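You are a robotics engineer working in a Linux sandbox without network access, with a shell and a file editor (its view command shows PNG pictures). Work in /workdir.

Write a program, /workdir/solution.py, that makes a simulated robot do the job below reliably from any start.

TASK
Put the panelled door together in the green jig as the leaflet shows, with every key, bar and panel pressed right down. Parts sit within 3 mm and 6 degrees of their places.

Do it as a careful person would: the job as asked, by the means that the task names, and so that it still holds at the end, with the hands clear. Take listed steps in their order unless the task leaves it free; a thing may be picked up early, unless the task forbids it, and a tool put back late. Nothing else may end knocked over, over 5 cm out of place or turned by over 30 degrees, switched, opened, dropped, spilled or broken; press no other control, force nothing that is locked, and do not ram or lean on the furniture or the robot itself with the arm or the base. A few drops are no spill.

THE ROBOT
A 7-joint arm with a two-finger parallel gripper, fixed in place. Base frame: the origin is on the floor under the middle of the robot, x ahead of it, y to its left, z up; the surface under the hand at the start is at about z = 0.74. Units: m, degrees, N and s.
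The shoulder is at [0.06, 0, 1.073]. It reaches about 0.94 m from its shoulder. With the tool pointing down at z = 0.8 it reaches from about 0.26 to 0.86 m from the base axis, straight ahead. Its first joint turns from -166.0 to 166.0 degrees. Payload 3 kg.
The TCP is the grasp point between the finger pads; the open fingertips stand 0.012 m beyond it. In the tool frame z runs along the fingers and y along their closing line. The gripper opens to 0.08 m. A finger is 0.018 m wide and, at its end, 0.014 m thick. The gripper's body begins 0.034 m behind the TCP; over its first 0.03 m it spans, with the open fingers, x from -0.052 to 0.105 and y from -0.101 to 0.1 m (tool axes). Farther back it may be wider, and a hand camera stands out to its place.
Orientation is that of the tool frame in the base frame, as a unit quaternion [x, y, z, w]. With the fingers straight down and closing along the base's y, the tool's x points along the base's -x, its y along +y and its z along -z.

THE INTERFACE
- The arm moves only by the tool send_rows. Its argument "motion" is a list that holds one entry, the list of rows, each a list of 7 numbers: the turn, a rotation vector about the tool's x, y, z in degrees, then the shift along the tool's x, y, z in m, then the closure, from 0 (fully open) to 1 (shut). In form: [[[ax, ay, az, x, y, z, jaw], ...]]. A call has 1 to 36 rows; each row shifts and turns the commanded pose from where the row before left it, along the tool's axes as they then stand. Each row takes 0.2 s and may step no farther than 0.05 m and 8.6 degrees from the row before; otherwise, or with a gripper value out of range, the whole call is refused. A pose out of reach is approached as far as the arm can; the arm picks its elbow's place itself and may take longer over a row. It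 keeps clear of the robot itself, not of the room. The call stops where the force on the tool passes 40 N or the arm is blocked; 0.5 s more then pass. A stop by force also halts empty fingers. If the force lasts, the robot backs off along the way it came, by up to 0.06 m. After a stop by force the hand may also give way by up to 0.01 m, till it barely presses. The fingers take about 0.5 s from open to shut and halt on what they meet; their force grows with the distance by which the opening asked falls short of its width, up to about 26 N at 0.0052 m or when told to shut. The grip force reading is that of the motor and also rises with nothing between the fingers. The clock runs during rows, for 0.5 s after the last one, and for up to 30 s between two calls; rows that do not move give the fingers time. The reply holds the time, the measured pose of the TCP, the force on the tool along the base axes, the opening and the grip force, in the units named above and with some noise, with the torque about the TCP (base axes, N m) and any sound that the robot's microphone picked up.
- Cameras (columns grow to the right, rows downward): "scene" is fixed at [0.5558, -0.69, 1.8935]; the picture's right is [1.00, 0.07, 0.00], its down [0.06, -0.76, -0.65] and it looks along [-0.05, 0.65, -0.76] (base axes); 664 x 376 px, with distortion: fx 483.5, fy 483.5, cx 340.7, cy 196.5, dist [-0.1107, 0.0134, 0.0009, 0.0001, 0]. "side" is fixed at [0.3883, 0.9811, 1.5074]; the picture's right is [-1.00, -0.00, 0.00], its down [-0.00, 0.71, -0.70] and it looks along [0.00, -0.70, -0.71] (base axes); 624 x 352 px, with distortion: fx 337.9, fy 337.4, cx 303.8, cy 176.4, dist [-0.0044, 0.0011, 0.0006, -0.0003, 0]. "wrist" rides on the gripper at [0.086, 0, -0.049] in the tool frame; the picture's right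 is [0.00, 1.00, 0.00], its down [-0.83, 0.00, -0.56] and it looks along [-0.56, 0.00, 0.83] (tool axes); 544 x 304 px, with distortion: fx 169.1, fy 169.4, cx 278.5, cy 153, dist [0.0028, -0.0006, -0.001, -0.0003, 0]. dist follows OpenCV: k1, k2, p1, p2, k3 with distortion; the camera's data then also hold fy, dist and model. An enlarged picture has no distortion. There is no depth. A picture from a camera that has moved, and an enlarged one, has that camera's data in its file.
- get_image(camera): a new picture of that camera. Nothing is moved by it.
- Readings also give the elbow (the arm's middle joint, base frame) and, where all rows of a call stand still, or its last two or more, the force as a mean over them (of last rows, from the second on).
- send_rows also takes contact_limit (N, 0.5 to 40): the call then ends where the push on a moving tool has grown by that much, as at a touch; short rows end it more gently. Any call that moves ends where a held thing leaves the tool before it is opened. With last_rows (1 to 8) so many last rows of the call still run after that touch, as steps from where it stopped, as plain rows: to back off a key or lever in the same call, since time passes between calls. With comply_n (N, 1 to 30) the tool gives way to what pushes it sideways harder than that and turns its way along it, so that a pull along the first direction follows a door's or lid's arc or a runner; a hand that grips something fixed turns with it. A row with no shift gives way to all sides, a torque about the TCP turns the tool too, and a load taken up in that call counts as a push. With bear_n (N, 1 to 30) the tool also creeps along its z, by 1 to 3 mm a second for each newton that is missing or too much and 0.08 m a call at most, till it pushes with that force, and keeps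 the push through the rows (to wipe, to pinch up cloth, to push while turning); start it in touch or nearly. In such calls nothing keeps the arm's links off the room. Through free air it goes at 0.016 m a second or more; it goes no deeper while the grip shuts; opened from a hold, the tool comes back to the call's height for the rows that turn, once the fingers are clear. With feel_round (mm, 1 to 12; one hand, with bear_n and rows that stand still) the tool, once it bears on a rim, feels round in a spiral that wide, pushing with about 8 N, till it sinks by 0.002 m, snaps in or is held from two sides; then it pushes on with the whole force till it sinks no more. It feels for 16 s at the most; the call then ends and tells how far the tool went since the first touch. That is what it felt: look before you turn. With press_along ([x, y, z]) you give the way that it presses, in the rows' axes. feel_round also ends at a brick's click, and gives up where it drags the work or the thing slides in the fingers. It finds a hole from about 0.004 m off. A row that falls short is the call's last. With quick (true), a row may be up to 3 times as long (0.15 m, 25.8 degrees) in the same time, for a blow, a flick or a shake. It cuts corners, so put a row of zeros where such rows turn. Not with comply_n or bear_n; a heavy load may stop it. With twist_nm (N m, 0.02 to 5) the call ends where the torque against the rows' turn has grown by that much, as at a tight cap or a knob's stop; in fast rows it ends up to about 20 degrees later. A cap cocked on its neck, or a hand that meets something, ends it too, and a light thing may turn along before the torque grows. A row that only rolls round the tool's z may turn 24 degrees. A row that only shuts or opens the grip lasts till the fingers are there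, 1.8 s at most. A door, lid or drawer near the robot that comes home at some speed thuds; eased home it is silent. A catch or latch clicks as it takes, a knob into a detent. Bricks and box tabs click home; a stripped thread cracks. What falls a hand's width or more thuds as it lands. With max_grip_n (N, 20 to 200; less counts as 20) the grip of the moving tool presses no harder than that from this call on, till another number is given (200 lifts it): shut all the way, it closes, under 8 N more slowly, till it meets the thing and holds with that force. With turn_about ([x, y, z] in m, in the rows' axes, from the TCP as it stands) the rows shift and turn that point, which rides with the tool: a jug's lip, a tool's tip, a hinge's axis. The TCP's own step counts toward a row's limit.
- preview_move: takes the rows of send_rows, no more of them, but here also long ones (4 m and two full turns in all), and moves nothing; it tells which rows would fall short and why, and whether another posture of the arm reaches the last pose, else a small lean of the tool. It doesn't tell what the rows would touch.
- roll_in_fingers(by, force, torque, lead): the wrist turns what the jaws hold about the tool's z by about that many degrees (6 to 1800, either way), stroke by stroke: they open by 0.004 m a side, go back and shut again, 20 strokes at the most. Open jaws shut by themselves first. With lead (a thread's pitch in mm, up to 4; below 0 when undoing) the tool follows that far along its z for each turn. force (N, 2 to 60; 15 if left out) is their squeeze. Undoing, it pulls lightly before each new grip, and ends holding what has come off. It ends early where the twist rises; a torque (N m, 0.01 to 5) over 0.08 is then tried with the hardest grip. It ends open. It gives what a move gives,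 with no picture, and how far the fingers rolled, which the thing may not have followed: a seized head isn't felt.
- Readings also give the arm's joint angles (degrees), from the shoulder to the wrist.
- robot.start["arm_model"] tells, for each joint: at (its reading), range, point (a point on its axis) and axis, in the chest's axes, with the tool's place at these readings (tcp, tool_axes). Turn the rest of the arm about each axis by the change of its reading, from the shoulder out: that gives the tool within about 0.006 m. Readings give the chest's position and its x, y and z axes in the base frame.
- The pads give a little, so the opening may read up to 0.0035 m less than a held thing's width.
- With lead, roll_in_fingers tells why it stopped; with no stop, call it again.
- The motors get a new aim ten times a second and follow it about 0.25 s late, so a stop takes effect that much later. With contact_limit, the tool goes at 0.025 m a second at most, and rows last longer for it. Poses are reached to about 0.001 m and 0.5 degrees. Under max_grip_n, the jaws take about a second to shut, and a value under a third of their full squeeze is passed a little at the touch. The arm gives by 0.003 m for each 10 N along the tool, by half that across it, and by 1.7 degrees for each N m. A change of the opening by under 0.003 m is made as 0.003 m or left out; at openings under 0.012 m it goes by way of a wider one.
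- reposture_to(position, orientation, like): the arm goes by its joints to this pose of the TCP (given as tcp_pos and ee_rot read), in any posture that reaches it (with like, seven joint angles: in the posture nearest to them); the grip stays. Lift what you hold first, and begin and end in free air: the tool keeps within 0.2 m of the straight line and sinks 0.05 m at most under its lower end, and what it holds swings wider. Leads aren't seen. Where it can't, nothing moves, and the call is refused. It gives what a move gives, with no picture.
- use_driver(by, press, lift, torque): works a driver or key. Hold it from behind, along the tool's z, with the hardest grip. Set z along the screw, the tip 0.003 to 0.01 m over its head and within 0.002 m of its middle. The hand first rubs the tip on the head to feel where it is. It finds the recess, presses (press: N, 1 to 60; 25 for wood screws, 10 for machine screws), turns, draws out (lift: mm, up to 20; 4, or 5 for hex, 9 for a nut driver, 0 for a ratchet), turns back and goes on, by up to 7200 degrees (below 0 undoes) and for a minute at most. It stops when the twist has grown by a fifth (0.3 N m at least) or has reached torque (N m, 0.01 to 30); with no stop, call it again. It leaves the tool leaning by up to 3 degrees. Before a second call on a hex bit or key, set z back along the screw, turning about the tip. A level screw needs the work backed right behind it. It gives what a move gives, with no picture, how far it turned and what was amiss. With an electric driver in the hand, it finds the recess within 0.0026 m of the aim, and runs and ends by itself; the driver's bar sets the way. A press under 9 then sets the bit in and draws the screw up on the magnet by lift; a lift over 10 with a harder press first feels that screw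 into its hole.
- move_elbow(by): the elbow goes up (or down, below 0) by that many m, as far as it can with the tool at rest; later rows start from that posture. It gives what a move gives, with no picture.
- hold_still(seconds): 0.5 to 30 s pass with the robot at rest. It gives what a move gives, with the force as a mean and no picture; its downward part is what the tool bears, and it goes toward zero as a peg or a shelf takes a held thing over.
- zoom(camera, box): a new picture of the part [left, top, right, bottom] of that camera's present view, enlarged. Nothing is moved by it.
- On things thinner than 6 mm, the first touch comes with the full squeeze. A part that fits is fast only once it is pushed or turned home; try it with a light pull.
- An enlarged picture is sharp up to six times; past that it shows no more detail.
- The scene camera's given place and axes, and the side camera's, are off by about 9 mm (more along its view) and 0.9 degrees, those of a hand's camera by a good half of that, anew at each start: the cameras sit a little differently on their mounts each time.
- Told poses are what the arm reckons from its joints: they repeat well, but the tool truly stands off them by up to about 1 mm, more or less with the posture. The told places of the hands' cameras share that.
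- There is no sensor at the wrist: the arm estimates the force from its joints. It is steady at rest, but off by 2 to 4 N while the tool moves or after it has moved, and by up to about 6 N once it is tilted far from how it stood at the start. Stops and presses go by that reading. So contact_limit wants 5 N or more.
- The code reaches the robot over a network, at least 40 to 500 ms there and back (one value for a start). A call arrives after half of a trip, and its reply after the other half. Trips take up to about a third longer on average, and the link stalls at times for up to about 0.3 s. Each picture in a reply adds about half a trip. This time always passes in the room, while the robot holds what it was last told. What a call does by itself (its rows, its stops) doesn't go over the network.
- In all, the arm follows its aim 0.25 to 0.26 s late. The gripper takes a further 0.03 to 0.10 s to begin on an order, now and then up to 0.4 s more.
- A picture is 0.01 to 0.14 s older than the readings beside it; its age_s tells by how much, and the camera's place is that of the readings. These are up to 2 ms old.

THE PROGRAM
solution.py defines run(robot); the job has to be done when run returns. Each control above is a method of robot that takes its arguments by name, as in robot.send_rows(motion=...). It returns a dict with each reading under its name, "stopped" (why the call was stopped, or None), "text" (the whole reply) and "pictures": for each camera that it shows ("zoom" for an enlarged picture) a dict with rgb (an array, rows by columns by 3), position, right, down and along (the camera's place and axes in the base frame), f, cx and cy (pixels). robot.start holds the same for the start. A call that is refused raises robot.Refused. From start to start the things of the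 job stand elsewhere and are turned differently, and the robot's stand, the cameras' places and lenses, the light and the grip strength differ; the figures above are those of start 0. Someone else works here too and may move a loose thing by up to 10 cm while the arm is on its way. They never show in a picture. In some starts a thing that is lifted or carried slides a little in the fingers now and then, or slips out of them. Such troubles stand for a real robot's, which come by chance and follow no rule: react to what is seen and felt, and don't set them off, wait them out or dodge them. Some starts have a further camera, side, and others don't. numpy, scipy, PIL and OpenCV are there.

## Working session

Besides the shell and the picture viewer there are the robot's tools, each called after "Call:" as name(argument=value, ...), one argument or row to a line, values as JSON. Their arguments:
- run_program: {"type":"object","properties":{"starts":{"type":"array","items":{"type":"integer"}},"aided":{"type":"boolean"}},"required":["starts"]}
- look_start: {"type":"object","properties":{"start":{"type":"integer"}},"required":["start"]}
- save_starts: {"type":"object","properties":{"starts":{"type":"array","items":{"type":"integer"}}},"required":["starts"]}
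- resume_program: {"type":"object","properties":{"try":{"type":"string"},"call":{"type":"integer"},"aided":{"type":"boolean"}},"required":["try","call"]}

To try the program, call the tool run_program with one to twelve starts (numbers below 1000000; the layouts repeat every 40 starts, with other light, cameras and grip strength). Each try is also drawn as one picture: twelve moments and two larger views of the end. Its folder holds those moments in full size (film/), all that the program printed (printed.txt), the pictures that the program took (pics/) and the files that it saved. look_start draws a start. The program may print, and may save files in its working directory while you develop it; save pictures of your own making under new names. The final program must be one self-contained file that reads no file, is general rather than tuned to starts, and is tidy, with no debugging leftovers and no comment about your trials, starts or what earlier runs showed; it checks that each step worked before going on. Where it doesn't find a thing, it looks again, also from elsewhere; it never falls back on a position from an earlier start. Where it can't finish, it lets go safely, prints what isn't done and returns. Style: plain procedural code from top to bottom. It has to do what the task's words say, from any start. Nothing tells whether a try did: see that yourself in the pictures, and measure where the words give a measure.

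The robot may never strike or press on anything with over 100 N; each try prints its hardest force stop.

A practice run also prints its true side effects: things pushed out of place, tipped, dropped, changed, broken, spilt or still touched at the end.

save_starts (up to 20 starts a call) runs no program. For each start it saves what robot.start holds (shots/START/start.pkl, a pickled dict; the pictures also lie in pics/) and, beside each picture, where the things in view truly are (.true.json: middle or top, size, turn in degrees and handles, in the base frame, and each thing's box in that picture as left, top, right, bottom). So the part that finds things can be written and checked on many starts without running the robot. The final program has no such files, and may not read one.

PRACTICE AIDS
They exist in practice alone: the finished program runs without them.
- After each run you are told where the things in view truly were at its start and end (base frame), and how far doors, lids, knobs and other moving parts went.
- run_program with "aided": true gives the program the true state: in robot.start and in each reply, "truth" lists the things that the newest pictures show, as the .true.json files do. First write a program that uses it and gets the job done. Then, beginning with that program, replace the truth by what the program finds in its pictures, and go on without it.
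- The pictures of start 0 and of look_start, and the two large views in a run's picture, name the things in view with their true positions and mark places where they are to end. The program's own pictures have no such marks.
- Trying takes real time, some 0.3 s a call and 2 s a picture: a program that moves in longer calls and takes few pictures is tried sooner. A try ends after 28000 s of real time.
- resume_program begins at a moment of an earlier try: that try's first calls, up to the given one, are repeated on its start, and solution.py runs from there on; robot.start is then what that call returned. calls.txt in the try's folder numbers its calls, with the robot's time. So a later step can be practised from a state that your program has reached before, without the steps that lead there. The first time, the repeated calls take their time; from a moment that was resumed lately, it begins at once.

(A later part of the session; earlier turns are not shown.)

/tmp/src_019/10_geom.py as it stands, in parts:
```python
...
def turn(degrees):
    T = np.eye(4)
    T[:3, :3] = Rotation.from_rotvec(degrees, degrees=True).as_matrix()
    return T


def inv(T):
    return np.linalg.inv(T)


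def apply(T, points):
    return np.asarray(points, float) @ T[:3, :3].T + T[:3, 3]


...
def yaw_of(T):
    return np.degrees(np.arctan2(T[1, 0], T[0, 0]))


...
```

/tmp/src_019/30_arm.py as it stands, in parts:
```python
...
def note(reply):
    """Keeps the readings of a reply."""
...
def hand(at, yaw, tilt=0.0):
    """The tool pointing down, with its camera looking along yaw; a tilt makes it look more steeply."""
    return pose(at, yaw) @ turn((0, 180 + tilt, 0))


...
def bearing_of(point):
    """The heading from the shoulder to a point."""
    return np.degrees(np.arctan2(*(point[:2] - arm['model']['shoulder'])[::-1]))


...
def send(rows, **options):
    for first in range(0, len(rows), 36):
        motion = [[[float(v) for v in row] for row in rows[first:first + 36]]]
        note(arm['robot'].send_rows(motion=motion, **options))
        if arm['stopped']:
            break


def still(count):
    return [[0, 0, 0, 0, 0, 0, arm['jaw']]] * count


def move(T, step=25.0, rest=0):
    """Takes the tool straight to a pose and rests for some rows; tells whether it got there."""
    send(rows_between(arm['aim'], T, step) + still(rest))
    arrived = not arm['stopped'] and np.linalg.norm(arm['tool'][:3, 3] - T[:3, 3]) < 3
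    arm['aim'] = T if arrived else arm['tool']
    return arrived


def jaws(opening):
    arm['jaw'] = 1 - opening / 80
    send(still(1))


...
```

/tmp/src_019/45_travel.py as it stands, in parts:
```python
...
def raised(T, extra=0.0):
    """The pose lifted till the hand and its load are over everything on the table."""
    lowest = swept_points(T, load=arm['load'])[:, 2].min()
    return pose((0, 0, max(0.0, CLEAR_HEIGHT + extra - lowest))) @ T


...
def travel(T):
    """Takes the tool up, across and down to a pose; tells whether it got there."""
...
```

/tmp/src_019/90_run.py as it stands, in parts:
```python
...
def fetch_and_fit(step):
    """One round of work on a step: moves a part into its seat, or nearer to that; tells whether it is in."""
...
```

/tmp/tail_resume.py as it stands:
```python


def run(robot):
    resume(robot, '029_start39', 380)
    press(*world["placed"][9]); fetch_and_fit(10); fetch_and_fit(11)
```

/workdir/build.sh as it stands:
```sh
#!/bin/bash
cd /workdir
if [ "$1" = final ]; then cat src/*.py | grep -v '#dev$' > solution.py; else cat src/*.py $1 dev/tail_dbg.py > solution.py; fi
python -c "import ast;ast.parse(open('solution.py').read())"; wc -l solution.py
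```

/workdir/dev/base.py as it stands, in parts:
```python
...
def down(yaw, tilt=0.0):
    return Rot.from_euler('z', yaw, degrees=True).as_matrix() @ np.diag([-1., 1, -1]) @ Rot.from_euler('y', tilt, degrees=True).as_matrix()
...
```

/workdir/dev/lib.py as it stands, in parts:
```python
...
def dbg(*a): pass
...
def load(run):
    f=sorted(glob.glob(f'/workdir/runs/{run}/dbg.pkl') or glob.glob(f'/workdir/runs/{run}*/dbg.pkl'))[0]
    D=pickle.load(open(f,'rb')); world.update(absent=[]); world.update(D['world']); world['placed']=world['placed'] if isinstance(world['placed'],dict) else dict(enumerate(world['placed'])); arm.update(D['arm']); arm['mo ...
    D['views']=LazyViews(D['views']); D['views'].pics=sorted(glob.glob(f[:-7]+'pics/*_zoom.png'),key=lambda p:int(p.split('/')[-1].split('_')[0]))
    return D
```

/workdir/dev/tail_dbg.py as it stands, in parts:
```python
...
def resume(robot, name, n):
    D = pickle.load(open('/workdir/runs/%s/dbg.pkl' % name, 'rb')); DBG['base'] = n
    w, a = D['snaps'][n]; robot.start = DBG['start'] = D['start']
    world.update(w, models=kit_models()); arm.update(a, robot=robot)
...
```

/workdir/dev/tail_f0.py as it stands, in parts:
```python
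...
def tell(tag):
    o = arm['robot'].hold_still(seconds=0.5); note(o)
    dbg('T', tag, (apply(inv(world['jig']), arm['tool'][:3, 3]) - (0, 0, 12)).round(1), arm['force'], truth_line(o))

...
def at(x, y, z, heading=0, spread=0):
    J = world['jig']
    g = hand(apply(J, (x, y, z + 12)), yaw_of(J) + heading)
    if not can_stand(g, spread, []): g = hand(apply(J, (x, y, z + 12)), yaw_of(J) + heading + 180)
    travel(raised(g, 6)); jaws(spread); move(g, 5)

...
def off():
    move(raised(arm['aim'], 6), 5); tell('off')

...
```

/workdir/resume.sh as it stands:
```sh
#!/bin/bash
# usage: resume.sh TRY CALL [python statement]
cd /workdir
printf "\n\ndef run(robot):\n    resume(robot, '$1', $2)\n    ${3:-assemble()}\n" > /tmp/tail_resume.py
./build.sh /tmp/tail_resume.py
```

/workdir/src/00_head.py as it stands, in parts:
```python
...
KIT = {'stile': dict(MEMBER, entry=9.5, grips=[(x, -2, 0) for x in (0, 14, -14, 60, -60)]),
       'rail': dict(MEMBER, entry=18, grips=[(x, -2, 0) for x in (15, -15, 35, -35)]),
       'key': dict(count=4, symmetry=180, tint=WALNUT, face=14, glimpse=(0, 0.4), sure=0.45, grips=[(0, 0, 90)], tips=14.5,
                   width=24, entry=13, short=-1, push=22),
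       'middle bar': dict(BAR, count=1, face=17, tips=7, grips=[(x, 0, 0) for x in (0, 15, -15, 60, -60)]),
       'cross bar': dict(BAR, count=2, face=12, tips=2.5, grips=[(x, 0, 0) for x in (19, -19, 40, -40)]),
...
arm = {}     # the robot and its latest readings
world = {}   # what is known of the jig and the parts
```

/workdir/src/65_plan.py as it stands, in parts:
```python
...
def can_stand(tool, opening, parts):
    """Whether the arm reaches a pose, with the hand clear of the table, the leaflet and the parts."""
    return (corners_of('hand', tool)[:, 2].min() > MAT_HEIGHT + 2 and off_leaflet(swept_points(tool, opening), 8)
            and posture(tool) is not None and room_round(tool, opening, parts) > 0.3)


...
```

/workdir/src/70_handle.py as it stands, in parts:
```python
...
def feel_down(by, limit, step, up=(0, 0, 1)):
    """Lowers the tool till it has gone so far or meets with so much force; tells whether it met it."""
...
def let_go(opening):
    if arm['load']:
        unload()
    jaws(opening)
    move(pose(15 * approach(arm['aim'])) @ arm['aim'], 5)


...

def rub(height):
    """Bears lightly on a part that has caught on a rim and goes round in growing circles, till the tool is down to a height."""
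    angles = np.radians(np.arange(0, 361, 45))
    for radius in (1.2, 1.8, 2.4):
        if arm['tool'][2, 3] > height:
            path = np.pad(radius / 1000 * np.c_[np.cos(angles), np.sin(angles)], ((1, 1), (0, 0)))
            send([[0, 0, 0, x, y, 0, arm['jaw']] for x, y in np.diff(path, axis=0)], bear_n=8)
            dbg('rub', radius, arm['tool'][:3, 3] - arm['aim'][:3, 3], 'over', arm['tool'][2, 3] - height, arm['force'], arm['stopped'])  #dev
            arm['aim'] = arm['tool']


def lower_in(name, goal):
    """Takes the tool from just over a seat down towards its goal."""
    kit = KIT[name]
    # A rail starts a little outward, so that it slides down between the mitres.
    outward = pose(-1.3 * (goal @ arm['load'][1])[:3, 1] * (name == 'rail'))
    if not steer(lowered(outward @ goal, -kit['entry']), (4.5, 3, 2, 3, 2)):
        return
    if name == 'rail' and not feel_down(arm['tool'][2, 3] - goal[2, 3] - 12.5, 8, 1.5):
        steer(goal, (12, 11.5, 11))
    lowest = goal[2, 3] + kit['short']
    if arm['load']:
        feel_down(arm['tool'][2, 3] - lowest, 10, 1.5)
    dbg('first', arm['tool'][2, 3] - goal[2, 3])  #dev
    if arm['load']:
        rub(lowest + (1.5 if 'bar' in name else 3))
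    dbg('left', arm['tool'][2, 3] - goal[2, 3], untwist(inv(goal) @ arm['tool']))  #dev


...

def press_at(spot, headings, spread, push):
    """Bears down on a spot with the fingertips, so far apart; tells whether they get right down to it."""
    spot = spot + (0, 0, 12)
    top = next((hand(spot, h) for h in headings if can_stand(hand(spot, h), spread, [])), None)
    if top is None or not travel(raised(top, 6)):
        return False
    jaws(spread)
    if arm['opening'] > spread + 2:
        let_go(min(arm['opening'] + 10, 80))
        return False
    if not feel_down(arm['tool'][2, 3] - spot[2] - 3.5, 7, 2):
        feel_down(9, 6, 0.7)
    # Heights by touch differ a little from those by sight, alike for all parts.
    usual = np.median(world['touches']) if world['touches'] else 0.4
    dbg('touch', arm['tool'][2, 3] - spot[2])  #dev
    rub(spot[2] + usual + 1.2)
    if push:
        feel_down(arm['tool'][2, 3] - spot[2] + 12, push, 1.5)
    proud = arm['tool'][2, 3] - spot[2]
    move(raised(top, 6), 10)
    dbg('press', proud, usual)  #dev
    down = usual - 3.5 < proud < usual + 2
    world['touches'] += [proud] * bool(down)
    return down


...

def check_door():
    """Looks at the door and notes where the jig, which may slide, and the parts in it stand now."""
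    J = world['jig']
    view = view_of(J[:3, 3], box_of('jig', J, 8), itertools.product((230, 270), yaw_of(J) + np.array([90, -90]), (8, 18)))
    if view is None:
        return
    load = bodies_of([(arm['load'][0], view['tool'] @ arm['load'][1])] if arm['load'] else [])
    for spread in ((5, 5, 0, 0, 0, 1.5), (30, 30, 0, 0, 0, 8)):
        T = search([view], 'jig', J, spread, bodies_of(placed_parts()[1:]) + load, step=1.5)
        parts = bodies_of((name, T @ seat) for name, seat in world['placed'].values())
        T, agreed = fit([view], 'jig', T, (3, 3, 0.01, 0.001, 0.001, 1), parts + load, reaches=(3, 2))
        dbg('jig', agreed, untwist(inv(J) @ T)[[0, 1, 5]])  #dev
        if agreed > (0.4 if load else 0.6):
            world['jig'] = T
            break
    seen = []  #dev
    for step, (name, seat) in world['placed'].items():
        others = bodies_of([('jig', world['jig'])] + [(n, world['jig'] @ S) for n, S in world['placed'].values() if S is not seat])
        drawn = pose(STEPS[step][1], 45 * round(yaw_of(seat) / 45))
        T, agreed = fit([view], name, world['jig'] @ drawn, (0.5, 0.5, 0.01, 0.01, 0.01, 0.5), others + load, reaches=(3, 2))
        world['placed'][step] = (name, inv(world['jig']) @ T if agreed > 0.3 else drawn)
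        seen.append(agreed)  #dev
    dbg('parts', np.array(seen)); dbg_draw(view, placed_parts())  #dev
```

```bash
cd /workdir && cat >> dev/tail_f0.py <<'E'

def circle(radius, bear, turns=1):
    angles = np.radians(np.arange(0, 360 * turns + 1, 45))
    path = np.pad(radius / 1000 * np.c_[np.cos(angles), np.sin(angles)], ((1, 1), (0, 0)))
    send([[0, 0, 0, x, y, 0, arm['jaw']] for x, y in np.diff(path, axis=0)], bear_n=bear)
    arm['aim'] = arm['tool']; tell('circle %s %s' % (radius, bear))
E
cat dev/tail_f0.py - > /tmp/f.py <<'E'

def lower_in(name, goal, old=lower_in):
    KIT[name]['short'] = 0
    old(name, goal)
    tell('in grip')

def press(name, seat):
    tell('left')
    at(37, 0, 30, spread=80); feel_down(25, 20, 1.5); tell('level'); off()
    for y in (-50, 50):
        at(37, y, 26, spread=80); feel_down(25, 20, 1.5); tell('hold'); off()
    raise SystemExit

def run(robot):
    resume(robot, '029_start39', 380)
    note(robot.hold_still(seconds=0.5))
    at(-37, -50, 24, spread=80); feel_down(25, 20, 1.5); tell('hold')
    circle(2, 30, 3); circle(4, 30, 3)
    send([[0, 0, a, 0, 0, 0, arm['jaw']] for a in [3, -6, 6, -6, 6, -6, 6, -6, 3]], bear_n=30); arm['aim'] = arm['tool']; tell('twist')
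    send([[a, 0, 0, 0, 0, 0, arm['jaw']] for a in [1.5, -3, 3, -3, 3, -3, 3, -3, 1.5]], bear_n=30); arm['aim'] = arm['tool']; tell('rock')
    off()
    try: fetch_and_fit(10)
    except SystemExit: pass
E
./build.sh /tmp/f.py
```

```text
1577 solution.py
```

Call:
resume_program(
  try="029_start39",
  call=380,
  aided=true,
)

```text
start 39: the program ran to its end; ended at 643 s after 69 calls; force stops 0; side effects: none; picture: runs/037_start39/film.png
truly, at the start (base frame, m): long mitred stile middle [0.202, 0.575, 0.757], turned 48.0 degrees; short mitred rail middle [0.331, 0.514, 0.757], turned 48.0 degrees; short cross bar middle [0.698, 0.049, 0.754], turned 50.0 degrees; long mitred stile middle [0.252, 0.529, 0.757], turned 48.0 degrees; short mitred rail middle [0.381, 0.468, 0.757], turned 48.0 degrees; short cross bar middle [0.729, 0.023, 0.754], turned 50.0 degrees; long middle bar middle [0.677, 0.092, 0.757], turned 50.0 degrees; walnut panel middle [0.748, -0.123, 0.758], turned -40.0 degrees; walnut panel middle [0.844, -0.008, 0.758], turned -40.0 degrees; oak panel middle [0.796, -0.065, 0.758], turned -40.0 degrees; oak panel middle [0.846, 0.11, 0.758], turned -40.0 degrees; walnut panel middle [0.936, 0.074, 0.758], turned -150.0 degrees; walnut panel middle [0.686, -0.084, 0.758], turned -40.0 degrees; butterfly key middle [0.144, 0.364, 0.752], turned 56.0 degrees; butterfly key middle [0.234, 0.327, 0.76], turned 32.0 degrees; butterfly key middle [0.24, 0.399, 0.76], turned -98.0 degrees
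truly, at the end (base frame, m): long mitred stile middle [0.475, 0.206, 0.763], turned -45.0 degrees; short mitred rail middle [0.449, 0.352, 0.763], turned -135.0 degrees; short cross bar middle [0.509, 0.292, 0.766], turned 45.0 degrees; long mitred stile middle [0.594, 0.325, 0.763], turned 135.0 degrees; short mitred rail middle [0.62, 0.18, 0.763], turned 45.0 degrees; short cross bar middle [0.561, 0.24, 0.765], turned 45.0 degrees; long middle bar middle [0.535, 0.266, 0.763], turned 135.0 degrees; walnut panel middle [0.748, -0.123, 0.758], turned -40.0 degrees; walnut panel middle [0.844, -0.008, 0.758], turned -40.0 degrees; oak panel middle [0.796, -0.065, 0.758], turned -40.0 degrees; oak panel middle [0.846, 0.11, 0.758], turned -40.0 degrees; walnut panel middle [0.936, 0.074, 0.758], turned -150.0 degrees; walnut panel middle [0.686, -0.084, 0.758], turned -40.0 degrees; butterfly key middle [0.681, 0.239, 0.771], turned 89.0 degrees; butterfly key middle [0.508, 0.412, 0.771], turned 0.0 degrees; butterfly key middle [0.561, 0.119, 0.771], turned -179.0 degrees
real 175 s; cpu 3 s; MB 189 calls 69 placed 10
```

```bash
cd /workdir && r=$(ls -d runs/* | tail -1); echo $r; grep -E " T |Trace|Error|rub|first" $r/dbg.txt | cut -c1-200
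```

```text
runs/037_start39
6|v-1 T hold [-37.2 -49.6  21. ] [0.8 0.3 1.9]  s(1 -83 z0-20 t3) b(-36 1 z5-21 t1)
8|v-1 T circle 2 30 [-37.2 -49.   20.5] [-5.1 -3.4 30. ]  s(1 -83 z0-20 t3) b(-36 1 z5-19 t1)
10|v-1 T circle 4 30 [-36.9 -48.9  20.5] [-6.  -3.9 31.3]  s(1 -83 z0-20 t3) b(-36 1 z5-19 t0)
12|v-1 T twist [-36.7 -47.   19.3] [-0.4 -0.6 29.6]  b(-36 1 z5-18 t0)
14|v-1 T rock [-36.7 -46.6  19.3] [-0.6 -0.3 29.1]  b(-36 1 z5-18 t0)
16|v-1 T off [-36.9 -50.   32.5] [ 0.8 -1.  -1.1]  b(-36 1 z5-19 t0)
39|v4 first 8.86
40|v4 rub 1.20 [-0.2  0.1 -1. ] over 6.36 [-0.9 -1.   8.5] None
41|v4 rub 1.80 [ 0.2  0.3 -0.3] over 6.06 [-0.9 -0.7  7.9] None
42|v4 rub 2.40 [-0.1 -0.4 -0.4] over 5.66 [-4.  -2.5  8.8] None
43|v4 T in grip [ 37.5 -17.9  14.6] [-4.1 -2.4  8.7]  b(-36 1 z5-19 t0) b(38 1 z11-27 t1)
47|v5 T left [ 37.  -19.   25.6] [ 0.1 -0.5 -1.3]  b(-36 1 z5-19 t0) b(37 2 z11-27 t1)
53|v5 T level [37.6  0.4 19.4] [-0.3 -1.1  2.2]  b(-36 1 z5-18 t0) b(38 1 z5-18 t0)
55|v5 T off [36.7 -0.1 45.1] [ 0.  -0.5  1.2]  b(-36 1 z5-18 t0) b(37 2 z5-18 t0)
60|v5 T hold [ 37.1 -49.8  19.4] [-0.9 -0.9  0.7]  b(-36 1 z5-18 t0) b(37 2 z5-18 t0)
62|v5 T off [ 37.1 -49.5  45.2] [-0.4  0.1 -1.4]  b(-36 1 z5-18 t0) b(37 2 z5-18 t0)
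67|v5 T hold [37.4 50.4 19.1] [ 0.7 -0.9  0.5]  b(-36 1 z5-18 t0) b(37 2 z5-18 t0)
69|v5 T off [37.  50.  45.2] [-0.7  0.2 -0.5]  b(-36 1 z5-18 t0) b(37 2 z5-18 t0)
```

```bash
cd /workdir && export OMP_NUM_THREADS=1; cat > dev/odd.py <<'E'
exec(open('/workdir/dev/lib.py').read())
import re
HOME={'stile':(0,18),'rail':(0,18),'middle':(0,18),'cross':(5,18),'key':(5,30),'panel':(5,25)}
def state(o,J):
    t=o['truth']; t=t['things'] if isinstance(t,dict) else t
    s=''; n=0
    for x in t:
        c=apply(inv(J),np.array(x['centre'])*1000)
        if abs(c[0])<135 and abs(c[1])<100 and c[2]<45:
            k=[k for k in HOME if k in x['name']]
            if not k: continue
            n+=1
            d=np.round(np.array(x['foot_top_z'])*1000-754-HOME[k[0]])
            if np.abs(d).max()>1 or x['tilt']>1: s+=' %s(%.0f %.0f|%d,%d t%d)'%(k[0][0].upper(),c[0],c[1],*d,x['tilt'])
    return '%d:%s'%(n,s)
for run in sys.argv[1:]:
    D=load(run); txt=open(f'/workdir/runs/{run}/dbg.txt').read(); old=''; out=run
    for m in re.finditer(r'^(\d+)\|v\d+ parts',txt,re.M):
        o=D['log'][int(m.group(1))-1][2]
        if isinstance(o,str) or not o.get('truth'): continue
        s=state(o,world['jig'])
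        if s.split(':')[1]!=old: out+='\n   @%s %s'%(m.group(1),s)
        old=s.split(':')[1]
    print(out)
E
python dev/odd.py $(cd runs; ls -d 029_*) | cut -c1-220
```

```text
029_start1
   @418 9: R(-121 -2|0,8 t12) M(1 1|0,2 t0) K(-121 84|2,6 t10)
   @518 12: R(-124 -1|0,9 t14) M(-1 1|0,2 t0) K(-122 84|2,7 t13)
   @544 12: R(-124 -1|0,9 t14) M(-1 1|0,2 t0) K(-122 84|2,8 t13)
   @563 13: C(-32 -2|4,14 t5) S(-2 83|0,8 t9) R(-126 -3|0,10 t16) C(37 -1|0,2 t1) K(-124 82|5,8 t9) K(120 84|1,5 t8)
   @593 13: C(-32 -2|4,14 t4) S(-2 83|-1,8 t8) R(-127 -3|0,10 t17) C(37 -1|0,2 t1) P(-75 35|1,2 t1) K(-124 83|5,8 t9) K(120 85|1,4 t7)
   @615 14: C(-32 -2|5,14 t4) S(-2 83|-1,8 t7) R(-127 -2|0,10 t17) C(37 -1|0,2 t1) P(-1 36|0,2 t1) P(-75 35|1,3 t2) K(-124 83|6,9 t9) K(120 85|1,4 t7)
   @654 15: S(1 -84|-1,8 t4) R(122 1|-1,9 t12) C(-32 -1|3,16 t6) R(-127 -1|0,11 t18) C(37 -0|1,4 t2) M(-0 -0|0,3 t3) P(-74 -38|1,2 t1) P(73 37|0,2 t2) P(0 -37|2,3 t1) K(-121 84|5,11 t14) K(123 -84|6,8 t7) K(119 87|1,6 t1
   @687 16: S(-3 -87|0,9 t14) R(121 -0|0,8 t13) C(-36 -1|3,15 t7) R(-129 -1|-1,13 t18) C(34 -0|2,2 t0) M(-3 -1|1,2 t0) P(-75 -38|-1,2 t3) P(-3 -39|-5,2 t6) P(72 -39|-1,1 t3) K(-121 85|5,11 t14) K(119 -85|5,7 t10) K(119 8
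029_start10
   @357 8: R(122 -1|0,8 t12) K(121 85|2,6 t11)
   @390 9: C(-36 -2|0,10 t4) R(122 -1|0,8 t12) M(1 -1|0,2 t0) K(121 85|2,7 t11)
   @420 10: S(0 82|0,3 t4) R(123 -2|0,8 t12) M(1 -1|0,2 t1) K(121 83|3,7 t10) K(-122 82|0,2 t4)
   @462 11: C(-36 -2|1,10 t3) R(123 -2|0,8 t13) C(37 -1|0,12 t5) M(1 -1|0,2 t0) K(121 85|2,7 t11) K(-122 -85|5,11 t18)
   @525 12: R(-120 -1|4,7 t4) C(-35 -1|1,11 t4) R(124 -1|0,9 t13) C(38 -1|0,15 t6) M(1 -1|1,5 t1) P(1 36|0,4 t3) P(2 -40|0,3 t3) K(121 85|2,7 t13) K(-120 84|3,7 t8) K(-119 -87|4,7 t9)
   @564 13: R(-117 -1|0,1 t2) C(-33 -0|1,10 t3) R(126 -2|0,9 t14) C(41 -1|0,12 t5) M(3 -1|0,2 t0) K(124 85|2,7 t13) K(-118 84|0,1 t3) K(-118 -87|0,1 t3)
   @598 14: C(-31 -1|3,24 t8) R(126 -2|0,9 t14) C(41 -1|0,11 t4) M(3 -1|0,2 t1) P(4 36|0,2 t1) K(124 85|3,9 t14)
   @651 15: C(-33 -1|3,20 t6) S(2 83|0,1 t2) R(126 -0|0,9 t14) C(40 -1|0,5 t2) M(2 -1|0,2 t0) P(76 38|0,2 t2) K(123 85|5,11 t13) K(-120 83|0,1 t3)
   @703 16: C(-34 -1|3,24 t8) R(124 -0|0,9 t14) C(38 -1|2,3 t3) M(-0 -1|0,2 t2) P(75 38|0,2 t2) P(1 37|0,2 t1) K(122 85|5,11 t12)
029_start2
029_start21
029_start23
   @497 10: C(-37 0|0,2 t1) C(36 0|0,3 t1)
   @531 11: C(-37 1|0,2 t2) C(38 0|1,4 t1)
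   @584 12: C(38 0|0,5 t2)
   @718 15: C(-37 0|0,2 t1) C(36 0|1,2 t0)
029_start25
   @405 8: R(119 0|0,7 t11) M(-2 0|0,2 t1) K(119 86|1,7 t12)
   @435 9: R(119 0|0,8 t13) M(-2 0|0,2 t0) K(119 86|2,7 t12)
   @513 11: R(121 0|0,9 t14) M(-1 1|0,2 t0) K(120 85|2,7 t12)
   @764 12: R(-122 1|0,6 t2) C(-38 0|0,10 t5) R(122 1|0,10 t11) C(36 0|5,8 t1) M(-1 1|4,6 t4) P(-3 38|-5,0 t5) P(-0 -37|0,5 t4) K(-121 86|4,6 t6) K(120 86|3,9 t12) K(-123 -84|0,1 t3)
029_start33
   @630 14: S(7 -85|-1,9 t5) R(129 -0|1,11 t13) C(-30 -1|4,6 t2) S(6 83|-1,9 t3) R(-115 -1|3,4 t1) C(43 -1|4,5 t1) M(6 -0|3,4 t0) P(-69 -37|4,4 t0) P(6 36|4,4 t0) P(6 -38|3,4 t0) P(-69 36|4,4 t0) K(-116 85|3,4 t4) K(-116
   @648 14: S(6 -86|-1,9 t5) R(129 -0|1,11 t14) C(-30 -1|4,6 t2) S(6 83|-1,9 t4) R(-115 -1|3,4 t1) C(43 -1|4,4 t1) M(5 -1|3,4 t0) P(-69 -37|4,4 t0) P(6 36|3,4 t0) P(6 -38|3,4 t0) P(-69 36|4,4 t0) K(-117 84|3,4 t2) K(-116
   @666 14: S(6 -86|-1,9 t5) R(129 -0|1,11 t14) C(-32 -1|4,6 t2) S(6 83|-1,9 t4) R(-115 -1|3,4 t1) C(42 -0|4,4 t1) M(5 -1|3,4 t0) P(-69 -37|4,4 t0) P(6 37|3,4 t0) P(6 -38|3,4 t0) P(-69 36|4,4 t0) K(-117 84|3,4 t1) K(-116
   @700 14: S(6 -86|-1,9 t5) R(128 -1|1,11 t14) C(-32 -1|5,6 t2) S(6 83|-1,9 t5) R(-115 -1|3,4 t2) C(42 -0|4,4 t1) M(5 -1|3,4 t0) P(-69 -37|4,4 t0) P(6 37|3,4 t0) P(6 -38|3,4 t0) P(-69 36|4,4 t0) K(-117 84|3,4 t1) K(-117
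   @715 14: S(6 -86|-1,9 t5) R(128 -1|1,11 t15) C(-32 -1|5,6 t2) S(6 83|-1,9 t5) R(-116 -1|3,4 t2) C(42 -0|4,4 t1) M(5 -1|3,4 t0) P(-69 -37|4,4 t0) P(6 37|3,4 t0) P(6 -38|3,4 t0) P(-69 36|4,4 t0) K(-117 84|3,4 t2) K(-117
   @731 14: S(5 -85|-1,9 t5) R(128 -1|1,11 t15) C(-32 -1|5,6 t1) S(6 83|-1,9 t5) R(-117 -1|3,4 t2) C(42 -0|4,4 t1) M(5 -1|3,4 t0) P(-69 -37|4,4 t0) P(6 37|3,4 t0) P(6 -38|3,4 t0) P(-69 36|4,4 t0) K(-117 84|3,4 t2) K(-117
   @765 14: S(5 -85|-1,9 t4) R(128 -1|1,11 t15) C(-32 -1|5,7 t2) S(6 83|-1,9 t6) R(-117 -1|3,4 t2) C(42 -1|4,4 t1) M(5 -1|2,4 t0) P(-69 -38|4,4 t1) P(5 36|3,4 t1) P(6 -38|3,4 t1) P(-69 36|4,4 t1) K(-117 84|3,4 t2) K(-117
   @783 14: S(5 -85|-1,9 t4) R(128 -1|1,11 t15) C(-32 -1|5,8 t2) S(6 83|-1,9 t7) R(-117 -1|2,4 t2) C(42 -1|3,4 t1) M(5 -1|2,4 t1) P(-69 -38|3,4 t1) P(5 36|2,4 t1) P(6 -38|3,4 t1) P(-69 35|4,4 t1) K(-117 84|3,4 t2) K(-117
   @800 14: S(5 -85|-1,9 t4) R(128 -1|0,11 t16) C(-32 -1|5,9 t2) S(5 84|-1,9 t7) R(-117 -1|2,4 t2) C(42 -1|3,5 t1) M(5 -1|2,4 t1) P(-69 -38|3,4 t1) P(5 36|2,3 t1) P(5 -38|3,4 t1) P(-69 35|4,4 t1) K(-117 84|3,4 t2) K(-117
   @836 14: S(5 -85|-1,9 t3) R(128 -1|0,11 t16) C(-32 -1|5,10 t2) S(5 84|-1,9 t8) R(-117 -1|2,4 t2) C(42 -1|3,5 t1) M(5 -1|2,4 t1) P(-69 -38|3,4 t1) P(5 36|2,3 t1) P(5 -38|3,5 t1) P(-69 35|4,4 t1) K(-117 84|3,4 t2) K(-11
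   @852 14: S(5 -85|-1,9 t3) R(128 -1|0,11 t16) C(-32 -1|6,10 t2) S(5 84|-1,9 t8) R(-117 -1|2,4 t3) C(42 -1|3,5 t1) M(4 -1|2,4 t1) P(-69 -38|3,4 t1) P(4 35|2,3 t1) P(5 -38|3,5 t1) P(-70 36|3,4 t1) K(-118 83|3,4 t3) K(-11
   @868 14: S(5 -85|-1,9 t3) R(128 -1|0,11 t16) C(-33 -1|6,10 t2) S(5 84|-1,9 t8) R(-117 -1|2,4 t3) C(42 -1|3,5 t1) M(4 -1|2,4 t1) P(-69 -38|3,4 t1) P(4 35|2,3 t1) P(5 -38|3,5 t1) P(-70 36|3,4 t1) K(-118 83|3,4 t3) K(-11
   @905 14: S(5 -85|-1,9 t3) R(128 -1|0,11 t16) C(-33 -1|6,10 t2) S(5 84|-1,9 t9) R(-117 -1|2,4 t3) C(42 -1|3,5 t1) M(3 -1|2,4 t1) P(-70 -37|3,4 t1) P(4 35|2,3 t1) P(5 -38|3,5 t2) P(-70 36|3,4 t1) K(-118 83|3,5 t4) K(-11
   @923 14: S(5 -85|-1,9 t3) R(128 -1|0,11 t16) C(-33 -1|6,10 t2) S(4 83|-1,9 t9) R(-117 -1|2,4 t3) C(42 -1|3,5 t1) M(3 -1|2,4 t1) P(-70 -37|3,4 t1) P(4 36|2,3 t1) P(5 -38|3,5 t2) P(-70 36|3,4 t1) K(-118 83|3,5 t4) K(-11
   @938 14: S(5 -84|-1,9 t3) R(128 -1|0,11 t16) C(-33 -1|6,10 t2) S(5 84|-1,9 t9) R(-117 -1|2,4 t3) C(42 -1|3,5 t1) M(3 -1|2,4 t1) P(-69 -37|3,4 t1) P(4 36|2,3 t1) P(5 -38|2,5 t2) P(-69 35|3,4 t1) K(-118 83|3,5 t4) K(-11
   @972 14: S(5 -84|-1,9 t3) R(128 -1|0,11 t16) C(-33 -1|6,10 t2) S(5 84|-1,9 t9) R(-117 -1|2,4 t3) C(42 -1|3,5 t1) M(3 -1|2,4 t1) P(-69 -37|3,4 t1) P(4 36|2,3 t1) P(4 -37|2,5 t2) P(-69 35|3,4 t1) K(-119 84|3,5 t4) K(-11
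   @988 14: S(4 -85|-1,9 t3) R(128 -1|0,11 t16) C(-33 -1|6,11 t2) S(5 84|0,9 t9) R(-117 -1|2,4 t4) C(41 -0|3,5 t1) M(3 -1|2,4 t1) P(-69 -37|3,4 t1) P(4 36|2,3 t1) P(4 -37|3,5 t2) P(-69 35|3,4 t1) K(-119 84|3,5 t5) K(-118
   @1006 14: S(4 -85|-1,9 t3) R(127 -0|0,11 t16) C(-33 -1|6,10 t2) S(5 84|0,9 t9) R(-117 -1|2,4 t4) C(41 -0|3,5 t1) M(3 -1|2,4 t1) P(-69 -37|3,4 t1) P(4 36|1,3 t1) P(4 -37|2,5 t2) P(-69 35|3,4 t1) K(-119 84|2,5 t5) K(-11
   @1043 14: S(4 -85|-1,9 t3) R(127 -0|0,10 t16) C(-33 -1|6,11 t2) S(4 85|0,9 t9) R(-117 -1|1,4 t4) C(41 -0|3,5 t1) M(3 -1|2,4 t1) P(-69 -37|3,4 t1) P(4 36|1,3 t1) P(4 -37|2,5 t2) P(-69 35|3,4 t1) K(-119 84|2,5 t6) K(-11
   @1061 14: S(4 -85|-1,9 t3) R(127 -0|0,10 t16) C(-33 -1|6,10 t2) S(4 85|-1,9 t9) R(-117 -1|1,4 t4) C(41 -0|3,5 t1) M(3 -1|1,4 t1) P(-69 -37|3,4 t1) P(4 36|1,3 t1) P(4 -37|2,5 t2) P(-69 35|3,4 t1) K(-119 84|2,5 t6) K(-1
   @1079 14: S(4 -85|-1,9 t3) R(127 -0|0,10 t16) C(-33 -1|6,10 t2) S(4 85|0,9 t9) R(-117 -1|1,4 t4) C(41 -0|3,5 t1) M(3 -1|2,4 t1) P(-69 -37|3,4 t1) P(4 36|1,3 t2) P(4 -37|2,5 t2) P(-69 35|3,4 t1) K(-119 84|2,5 t6) K(-11
   @1113 14: S(4 -85|-1,9 t3) R(127 -0|0,10 t16) C(-33 -1|6,10 t2) S(4 85|0,9 t10) R(-117 0|1,4 t4) C(41 -0|3,5 t1) M(3 -1|2,4 t1) P(-69 -37|3,4 t1) P(4 36|1,3 t2) P(4 -37|2,5 t2) P(-70 36|3,4 t1) K(-119 84|2,5 t7) K(-11
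   @1129 14: S(4 -85|-1,9 t3) R(127 -0|0,10 t16) C(-33 -1|7,9 t2) S(4 85|0,9 t14) R(-117 0|1,4 t4) C(41 -0|1,5 t2) M(4 -0|1,4 t1) P(-69 -37|3,4 t1) P(4 37|-5,4 t8) P(4 -37|2,5 t2) P(-69 37|3,4 t1) K(-119 84|3,7 t11) K(-1
   @1147 14: S(3 -84|-1,9 t4) R(127 -0|0,10 t16) C(-33 -0|4,7 t2) S(4 86|0,9 t14) R(-117 0|1,4 t4) C(41 -0|1,4 t1) M(3 1|1,4 t1) P(-69 -37|3,4 t1) P(4 37|-5,4 t8) P(4 -37|2,4 t1) P(-69 37|3,4 t1) K(-118 84|3,8 t10) K(-11
029_start39
   @380 9: C(-36 -1|0,10 t4)
   @462 11: C(-38 -0|0,10 t4)
   @495 12: C(-40 -1|0,10 t4)
   @525 13: C(-38 -0|0,10 t4)
   @584 14: C(-35 -0|1,9 t3)
   @767 16:
029_start5
   @383 9: C(-35 1|0,10 t4)
   @447 11: C(-36 1|0,9 t3)
   @478 12: C(-38 2|0,14 t5)
029_start7
   @339 7: K(-123 -87|0,0 t180)
   @435 10: C(35 -0|0,9 t4) K(-123 -87|0,0 t180)
   @468 11: C(37 1|0,9 t4) K(-121 -86|0,0 t180)
   @498 12: C(39 1|0,9 t4) K(-120 -86|0,0 t180)
   @599 14: R(-122 -1|0,9 t14) C(38 -0|0,9 t4) M(1 1|0,2 t0) P(-73 -37|0,2 t1) P(-73 37|0,2 t2) K(-119 -86|5,9 t169)
   @672 15: R(-123 -1|0,9 t14) C(-37 -1|0,4 t2) R(122 1|-1,8 t5) C(37 -0|1,10 t3) M(0 -0|2,3 t2) P(-73 -38|0,2 t2) P(75 38|0,2 t2) P(-0 38|0,2 t2) P(1 -37|0,3 t2) P(-75 37|0,2 t2) K(123 -82|9,14 t13) K(-119 -86|6,10 t169
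   @707 16: R(-123 -1|0,9 t14) C(-38 0|1,2 t0) R(121 1|0,5 t7) C(36 1|1,11 t5) M(-1 1|1,2 t0) P(-74 -38|0,2 t2) P(-1 39|0,2 t1) P(-75 38|0,2 t2) K(122 -84|1,4 t8) K(-120 -86|7,11 t168) K(120 87|1,4 t8)
```

```bash
cd /workdir && export OMP_NUM_THREADS=1; cat > dev/seq.py <<'E'
exec(open('/workdir/dev/odd.py').read().split('for run in')[0])
run,first,last=sys.argv[1],int(sys.argv[2]),int(sys.argv[3])
D=load(run); J=world['jig']; old=None
snaps=sorted(D['snaps']); 
for n,(k,a,o) in enumerate(D['log']):
    if isinstance(o,str) or not o.get('truth') or not first<=n+1<=last: continue
    base=[s for s in snaps if s<=n+1+min(snaps)-min(snaps)]
    if base: J=D['snaps'][base[-1]][0]['jig']
    s=state(o,J)
    if (s!=old or len(sys.argv)>4) and 'tcp_pos' in o:
        p=apply(inv(J),np.array(o['tcp_pos'])*1000)
        print(n+1,k[:4],'tips %.0f %.0f %.1f'%(p[0],p[1],p[2]-12),'op %.0f'%(o['opening']*1000),'F%.0f'%o['contact_force'][2],''.join('%s%s'%(x[0],y) for x,y in a.items() if x in('contact_limit','bear_n')), 'S' if o['stopped'] else '',s)
        old=s
E
python dev/seq.py 029_start1 335 350; python dev/seq.py 029_start10 340 357;  python dev/seq.py 029_start25 385 405; python dev/seq.py 029_start7 550 560
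```

```text
335 send tips 0 -0 21.5 op 12 F2   8: M(-1 -0|14,15 t0)
336 send tips 0 0 17.4 op 12 F4 c10  8: M(-1 -0|10,11 t0)
338 send tips 0 0 15.9 op 19 F2   8: M(0 -0|10,10 t0)
343 send tips 0 0 25.3 op 80 F1 c7 S 8: M(0 1|6,6 t0)
344 send tips 0 0 19.1 op 80 F2 c30 S 8:
341 send tips -0 1 27.1 op 12 F0   8: R(123 1|14,16 t2) M(1 0|18,19 t0) K(122 87|13,17 t11)
343 send tips -0 1 25.7 op 12 F0   8: R(122 0|12,14 t2) M(1 0|17,18 t0) K(122 87|11,15 t10)
344 send tips -1 1 24.3 op 12 F1   8: R(122 0|11,13 t2) M(1 0|15,16 t0) K(122 87|10,14 t10)
345 send tips -1 -0 23.4 op 12 F0   8: R(123 -0|9,13 t2) M(2 -1|14,15 t0) K(122 86|7,12 t11)
346 send tips -1 -0 19.0 op 12 F2 c10  8: R(123 -0|5,8 t3) M(0 -1|10,11 t0) K(122 86|4,8 t10)
353 send tips -0 1 26.0 op 80 F0 c7 S 8: R(122 -0|2,7 t8) M(0 -1|7,8 t1) K(121 85|3,7 t10)
354 send tips 0 1 18.9 op 80 F24 c30  8: R(122 -0|0,8 t12) K(121 85|2,6 t11)
385 send tips -1 1 13.8 op 12 F0   8: M(-2 1|0,13 t3)
386 send tips -1 0 52.2 op 12 F-2   5:
389 send tips 0 -0 25.9 op 12 F-3   8: R(122 -1|16,22 t3) M(-1 -0|18,19 t1) K(122 85|17,19 t4)
391 send tips 0 1 23.8 op 12 F-2   8: R(122 0|15,19 t3) M(0 0|17,17 t0) K(122 86|15,17 t5)
392 send tips 0 0 22.9 op 12 F-1   8: R(122 1|14,18 t3) M(0 0|15,16 t0) K(122 87|14,16 t5)
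393 send tips 0 1 21.6 op 12 F-1   8: R(122 2|12,16 t3) M(0 0|14,15 t0) K(122 87|12,15 t5)
394 send tips -0 1 15.8 op 12 F0 c10  8: R(122 2|6,10 t3) M(-1 1|8,9 t0) K(120 87|5,9 t9)
396 send tips 0 1 16.2 op 18 F1   8: R(121 1|4,7 t3) M(-1 1|5,9 t1) K(120 87|3,8 t10)
401 send tips -1 -0 22.9 op 80 F1 c7 S 8: R(121 1|2,7 t8) M(-1 1|3,4 t0) K(120 86|2,7 t12)
402 send tips -1 0 20.4 op 80 F-0 c30 S 8: R(121 1|0,7 t11) M(-1 1|0,2 t1) K(120 87|1,7 t12)
550 send tips -73 -36 31.1 op 33 F0   14: C(38 1|0,9 t4) P(-74 -37|15,15 t0) K(-121 -85|0,0 t180)
551 send tips -73 -36 26.9 op 33 F3 c10 S 14: C(38 1|0,9 t4) P(-74 -36|10,12 t3) K(-121 -85|0,0 t180)
552 send tips -73 -36 16.1 op 33 F7 b8  14: C(37 1|0,9 t4) K(-121 -85|0,0 t180)
554 send tips -73 -36 16.4 op 36 F1   14: C(38 1|0,9 t4) K(-121 -85|0,0 t179)
555 send tips -73 -37 27.3 op 38 F-4   14: S(1 -84|0,13 t4) R(-122 -1|10,12 t3) C(-37 -0|9,11 t9) S(-0 84|0,12 t3) R(121 2|0,2 t3) C(38 0|6,24 t8) M(0 -0|1,12 t3) P(-74 -37|9,12 t2) P(-0 37|5,8 t2) P(1 -36|5,9 t3) P(-74 36|9,12 t3) K(124 -84|1,3 t5) K(-122 -86|11,12 t179) K(122 86|0,2 t4)
556 send tips -73 -36 38.8 op 38 F-4   14: S(1 -84|0,26 t6) R(-122 0|22,23 t0) C(-36 -0|17,23 t12) S(-0 85|0,25 t5) R(120 1|0,3 t5) C(38 -1|10,30 t9) M(0 -0|3,23 t5) P(-74 -37|18,23 t5) P(-0 38|10,16 t5) P(1 -36|11,17 t5) P(-74 36|17,23 t6) K(123 -84|1,4 t8) K(-122 -85|23,24 t179) K(122 86|0,3 t7)
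557 repo tips -74 -37 43.5 op 38 F-4   13: S(-0 -85|0,31 t6) R(-123 -1|27,27 t0) C(-37 -0|20,29 t13) S(-2 84|0,30 t6) R(119 1|0,4 t6) C(37 -1|11,28 t9) M(-1 -0|3,28 t7) P(-74 -38|21,27 t6) P(-0 37|12,19 t7) P(0 -37|13,19 t6) P(-74 36|21,28 t7) K(122 -84|0,4 t9) K(120 86|0,4 t7)
558 send tips -74 -37 44.0 op 33 F0   14: S(1 -84|-1,8 t2) R(-122 -1|2,9 t10) C(-37 -0|0,5 t2) C(37 0|2,9 t4) M(0 -0|0,4 t1) P(-75 -38|21,26 t5) P(-0 37|0,2 t2) P(0 -36|1,4 t2) P(-75 36|0,5 t3) K(-121 -86|7,8 t177)
559 send tips -74 -37 43.9 op 44 F-0   14: S(1 -84|-1,8 t2) R(-122 -1|2,9 t10) C(-37 -0|0,5 t2) C(37 0|2,9 t4) M(0 -0|0,3 t1) P(-74 -37|2,7 t3) P(-0 37|0,2 t2) P(0 -36|1,4 t2) P(-75 36|0,5 t3) K(-121 -86|7,8 t177)
```

```bash
cd /workdir && cat dev/ed.py && python - <<'E'
import re
p='src/70_handle.py'; s=open(p).read()
a=s.index('def rub(height)'); b=s.index('def lower_in')
s=s[:a]+'''def rub(height, force, twist=0.0):
    """Bears on a part that sticks and works it in growing circles and twists, till the tool is down to a height."""
    angles = np.radians(np.arange(0, 361, 45))
    for size in (1.2, 1.8, 2.4):
        if arm['tool'][2, 3] > height:
            path = np.pad(size * np.c_[twist * np.sin(2 * angles), np.cos(angles) / 1000, np.sin(angles) / 1000], ((1, 1), (0, 0)))
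            send([[0, 0, a, x, y, 0, arm['jaw']] for a, x, y in np.diff(path, axis=0)], bear_n=force)
            dbg('rub', size, force, arm['tool'][:3, 3] - arm['aim'][:3, 3], 'over', arm['tool'][2, 3] - height, arm['force'], arm['stopped'])  #dev
            arm['aim'] = arm['tool']


'''+s[b:]
s=s.replace("rub(lowest + (1.5 if 'bar' in name else 3))","rub(lowest + 3, 8)")
a=s.index('def press_at'); b=s.index('def check_door')
s=s[:a]+'''def press_at(spot, headings, spread, push, slack):
    """Works the fingertips, so far apart, down to within some slack of a spot; gives how high over it they stay."""
    spot = spot + (0, 0, 12)
    top = next((hand(spot, h) for h in headings if can_stand(hand(spot, h), spread, [])), None)
    if top is None or not travel(raised(top, 6)):
        return np.inf
    jaws(spread)
    if arm['opening'] > spread + 2:
        let_go(min(arm['opening'] + 10, 80))
        return np.inf
    if not feel_down(arm['tool'][2, 3] - spot[2] - 3, 7, 2):
        feel_down(9, 6, 0.7)
    dbg('touch', arm['tool'][2, 3] - spot[2])  #dev
    rub(spot[2] + (12.3 if spread else slack), 8, spread / 100)
    if push:
        send(still(10), bear_n=push)
        dbg('bear', arm['tool'][2, 3] - spot[2], arm['force'], arm['stopped'])  #dev
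        rub(spot[2] + slack, push, spread / 35)
    proud, arm['aim'] = arm['tool'][2, 3] - spot[2], arm['tool']
    move(raised(top, 6 + push / 2), 10)
    dbg('press', proud)  #dev
    return proud


def press(name, seat):
    """Presses a part down in its seat; tells whether it sits right down."""
    T, kit = world['jig'] @ seat, KIT[name]
    bearing = bearing_of(T[:3, 3])
    if 'bar' in name:
        spread, headings = 80, sorted(yaw_of(T) + np.array([90, -90]), key=lambda h: -np.cos(np.radians(h - bearing - 30)))
    else:
        spread, headings = 0, np.r_[yaw_of(arm['aim'] @ turn((0, 180, 0))), bearing + np.array([0, 90, -90, 180])]
    # Heights by touch differ a little from those by sight, alike for all parts.
    usual = np.median(world['touches']) if world['touches'] else 0.4
    end, _, top = world['models'][name]['high']
    proud = press_at(apply(T, (0, 0, top + usual)), headings, spread, kit['push'], 1.2)
    if not -3.5 < proud < 2:
        return False
    world['touches'].append(usual + proud)
    # A tight bar can roll the frame up instead of going home, so it is pressed again with one fingertip holding the frame flat.
    holds = (end - 26, 26 - end) if 'bar' in name else ()
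    return all([press_at(apply(T, (x, 0, top + usual + proud)), headings, spread, kit['push'], 0.3) < 0.8 for x in holds])


'''+s[b:]
open(p,'w').write(s)
E
./resume.sh 029_start39 380 "press(*world['placed'][9]); assemble()"
```

```text
def sub(f,a,b,n=1):
    s=open(f).read(); assert s.count(a)==n,(f,a,s.count(a)); open(f,'w').write(s.replace(a,b))
def between(f,a,b,new):
    s=open(f).read(); i=s.index(a); j=s.index(b,i) if b else len(s); open(f,'w').write(s[:i]+new+s[j:])
1511 solution.py
```

Call:
resume_program(
  try="029_start39",
  call=380,
  aided=true,
)

```text
start 39: the program ran to its end; ended at 1213 s after 437 calls; force stops 2, the hardest at 62 N; side effects: none; picture: runs/038_start39/film.png
truly, at the start (base frame, m): long mitred stile middle [0.202, 0.575, 0.757], turned 48.0 degrees; short mitred rail middle [0.331, 0.514, 0.757], turned 48.0 degrees; short cross bar middle [0.698, 0.049, 0.754], turned 50.0 degrees; long mitred stile middle [0.252, 0.529, 0.757], turned 48.0 degrees; short mitred rail middle [0.381, 0.468, 0.757], turned 48.0 degrees; short cross bar middle [0.729, 0.023, 0.754], turned 50.0 degrees; long middle bar middle [0.677, 0.092, 0.757], turned 50.0 degrees; walnut panel middle [0.748, -0.123, 0.758], turned -40.0 degrees; walnut panel middle [0.844, -0.008, 0.758], turned -40.0 degrees; oak panel middle [0.796, -0.065, 0.758], turned -40.0 degrees; oak panel middle [0.846, 0.11, 0.758], turned -40.0 degrees; walnut panel middle [0.936, 0.074, 0.758], turned -150.0 degrees; walnut panel middle [0.686, -0.084, 0.758], turned -40.0 degrees; butterfly key middle [0.144, 0.364, 0.752], turned 56.0 degrees; butterfly key middle [0.234, 0.327, 0.76], turned 32.0 degrees; butterfly key middle [0.24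, 0.399, 0.76], turned -98.0 degrees
truly, at the end (base frame, m): long mitred stile middle [0.476, 0.208, 0.763], turned -45.0 degrees; short mitred rail middle [0.45, 0.353, 0.763], turned -135.0 degrees; short cross bar middle [0.51, 0.293, 0.766], turned 45.0 degrees; long mitred stile middle [0.595, 0.326, 0.763], turned 135.0 degrees; short mitred rail middle [0.621, 0.182, 0.763], turned 45.0 degrees; short cross bar middle [0.562, 0.241, 0.765], turned 45.0 degrees; long middle bar middle [0.536, 0.267, 0.763], turned 135.0 degrees; walnut panel middle [0.457, 0.294, 0.769], turned -45.0 degrees; walnut panel middle [0.614, 0.241, 0.769], turned -45.0 degrees; oak panel middle [0.562, 0.293, 0.769], turned -45.0 degrees; oak panel middle [0.51, 0.241, 0.769], turned -45.0 degrees; walnut panel middle [0.562, 0.189, 0.769], turned -135.0 degrees; walnut panel middle [0.51, 0.346, 0.769], turned -45.0 degrees; butterfly key middle [0.682, 0.241, 0.771], turned 89.0 degrees; butterfly key middle [0.509, 0.414, 0.771], turned -2.0 degrees; butterfly key middle [0.562, 0.121, 0.771], turned -179.0 degrees
real 954 s; cpu 29 s; MB 225 calls 437 placed 17
```

```bash
cd /workdir && r=$(ls -d runs/* | tail -1); echo $r; grep -E "=====|Trace|Error|rub|first|BAR|bear|press|touch|STOP|LOST" $r/dbg.txt | cut -c1-110 | awk '/===== 17/{f=1} !f || /rub|BAR|press|STOP/' | head -150
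```

```text
runs/038_start39
1|v-1 BAR XA (0, 10) reposture_to
1|v-1 BAR M (0, 0) reposture_to
3|v-1 BAR S- (0, 2, 2) send_rows
3|v-1 BAR XA (0, 4) send_rows
4|v-1 BAR S- (0, 3, 4) send_rows
4|v-1 BAR XA (0, 0) send_rows
4|v-1 touch 0.34
5|v-1 bear 0.04 [-8.9 -7.1 31.8] None
6|v-1 BAR S- (0, 0, 0) send_rows
6|v-1 BAR XA (0, 10) send_rows
6|v-1 press 0.04
9|v-1 BAR XA (0, 6) send_rows
10|v-1 BAR S- (0, 3, 4) send_rows
10|v-1 BAR XA (0, 1) send_rows
10|v-1 touch 0.11
11|v-1 BAR XA (0, 0) send_rows
11|v-1 bear -0.09 [-11.   -8.3  30.4] None
12|v-1 BAR S- (0, 0, 0) send_rows
12|v-1 BAR XA (0, 10) send_rows
12|v-1 press -0.09
15|v-1 BAR S- (0, 1, 2) send_rows
15|v-1 BAR XA (0, 5) send_rows
16|v-1 BAR XA (0, 4) send_rows
16|v-1 touch 1.69
17|v-1 BAR XA (0, 2) send_rows
17|v-1 bear 1.39 [-8.2 -4.1 29.3] None
18|v-1 BAR S- (0, 0, 0) send_rows
18|v-1 BAR XA (0, 0) send_rows
18|v-1 rub 1.20 30 [ 2.6  2.4 -1.6] over -0.21 [-1.3  0.4 27.4] None
19|v-1 press 0.09
19|v-1 ===== 10 cross bar
38|v4 BAR XB (12, 12) send_rows
38|v4 first 11.41
45|v5 touch 11.94
46|v5 STOP send_rows stopped in row 6: the force on the tool passed its limit at 44 N (the readings are from a
46|v5 BAR XB (0, 0) send_rows
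46|v5 bear -0.06 [-0.3 -0.3  0.9] stopped in row 6: the force on the tool passed its limit at 44 N (the readin
47|v5 press -0.06
51|v5 touch -0.19
52|v5 bear -0.39 [-11.3  -6.4  28.8] None
53|v5 press -0.39
57|v5 touch -0.01
58|v5 bear -0.11 [-9.8 -4.9 30. ] None
59|v5 press -0.11
61|v6 ===== 11 oak panel
74|v9 STOP reposture_to the held thing left the tool; the commanded pose is now the measured one
74|v9 LOST oak panel [179.13  52.26  40.77]
99|v16 first 11.50
100|v16 rub 1.20 8 [  0.2   0.2 -10.7] over -6.20 [-0.7 -1.1  7. ] None
109|v17 touch -0.05
110|v17 press -0.05
112|v18 ===== 12 oak panel
134|v23 first 4.50
143|v24 touch -0.05
144|v24 press -0.05
146|v25 ===== 13 walnut panel
168|v30 first 11.26
169|v30 rub 1.20 8 [  0.5  -0.9 -11. ] over -6.74 [ 0.5 -2.1  8. ] None
172|v31 BAR XA (0, 1) send_rows
172|v31 BAR M (0, 1) send_rows
173|v31 BAR XA (1, 2) send_rows
173|v31 BAR XB (0, 2) send_rows
173|v31 BAR M (0, 0) send_rows
178|v31 touch 0.15
179|v31 BAR XB (0, 1) send_rows
179|v31 press 0.15
181|v32 ===== 14 walnut panel
203|v37 first 4.55
212|v38 BAR XA (1, 1) send_rows
212|v38 BAR XB (0, 0) send_rows
212|v38 touch 0.53
213|v38 press 0.53
215|v39 ===== 15 walnut panel
234|v44 first 4.39
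242|v45 touch -0.03
243|v45 press -0.03
245|v46 ===== 16 walnut panel
292|v55 first 3.91
301|v56 touch 0.17
302|v56 press 0.17
310|v57 press -0.04
315|v57 BAR XA (0, 1) send_rows
316|v57 press 0.25
322|v57 BAR XA (1, 1) send_rows
322|v57 press -0.02
328|v57 press -0.07
333|v57 BAR XA (0, 1) send_rows
334|v57 BAR XA (1, 1) send_rows
334|v57 press -0.09
339|v57 BAR XA (0, 1) send_rows
340|v57 BAR XA (1, 1) send_rows
340|v57 press -0.25
345|v57 BAR XA (0, 0) send_rows
346|v57 BAR XA (1, 1) send_rows
346|v57 press -0.01
351|v57 BAR XA (0, 0) send_rows
352|v57 BAR XA (1, 1) send_rows
352|v57 press -0.17
356|v57 BAR XA (0, 0) send_rows
358|v57 press 0.07
364|v57 press -0.12
370|v57 press 0.02
376|v57 press -0.34
382|v57 press 0.21
388|v57 press 0.09
394|v57 press -0.22
400|v57 press -0.09
406|v57 STOP send_rows stopped in row 2: the force on the tool passed its limit at 62 N (the readings are from
406|v57 press 0.09
412|v57 press -0.12
417|v57 press 0.07
422|v57 press -0.14
427|v57 press -0.05
432|v57 press 0.00
437|v57 press -0.01
```

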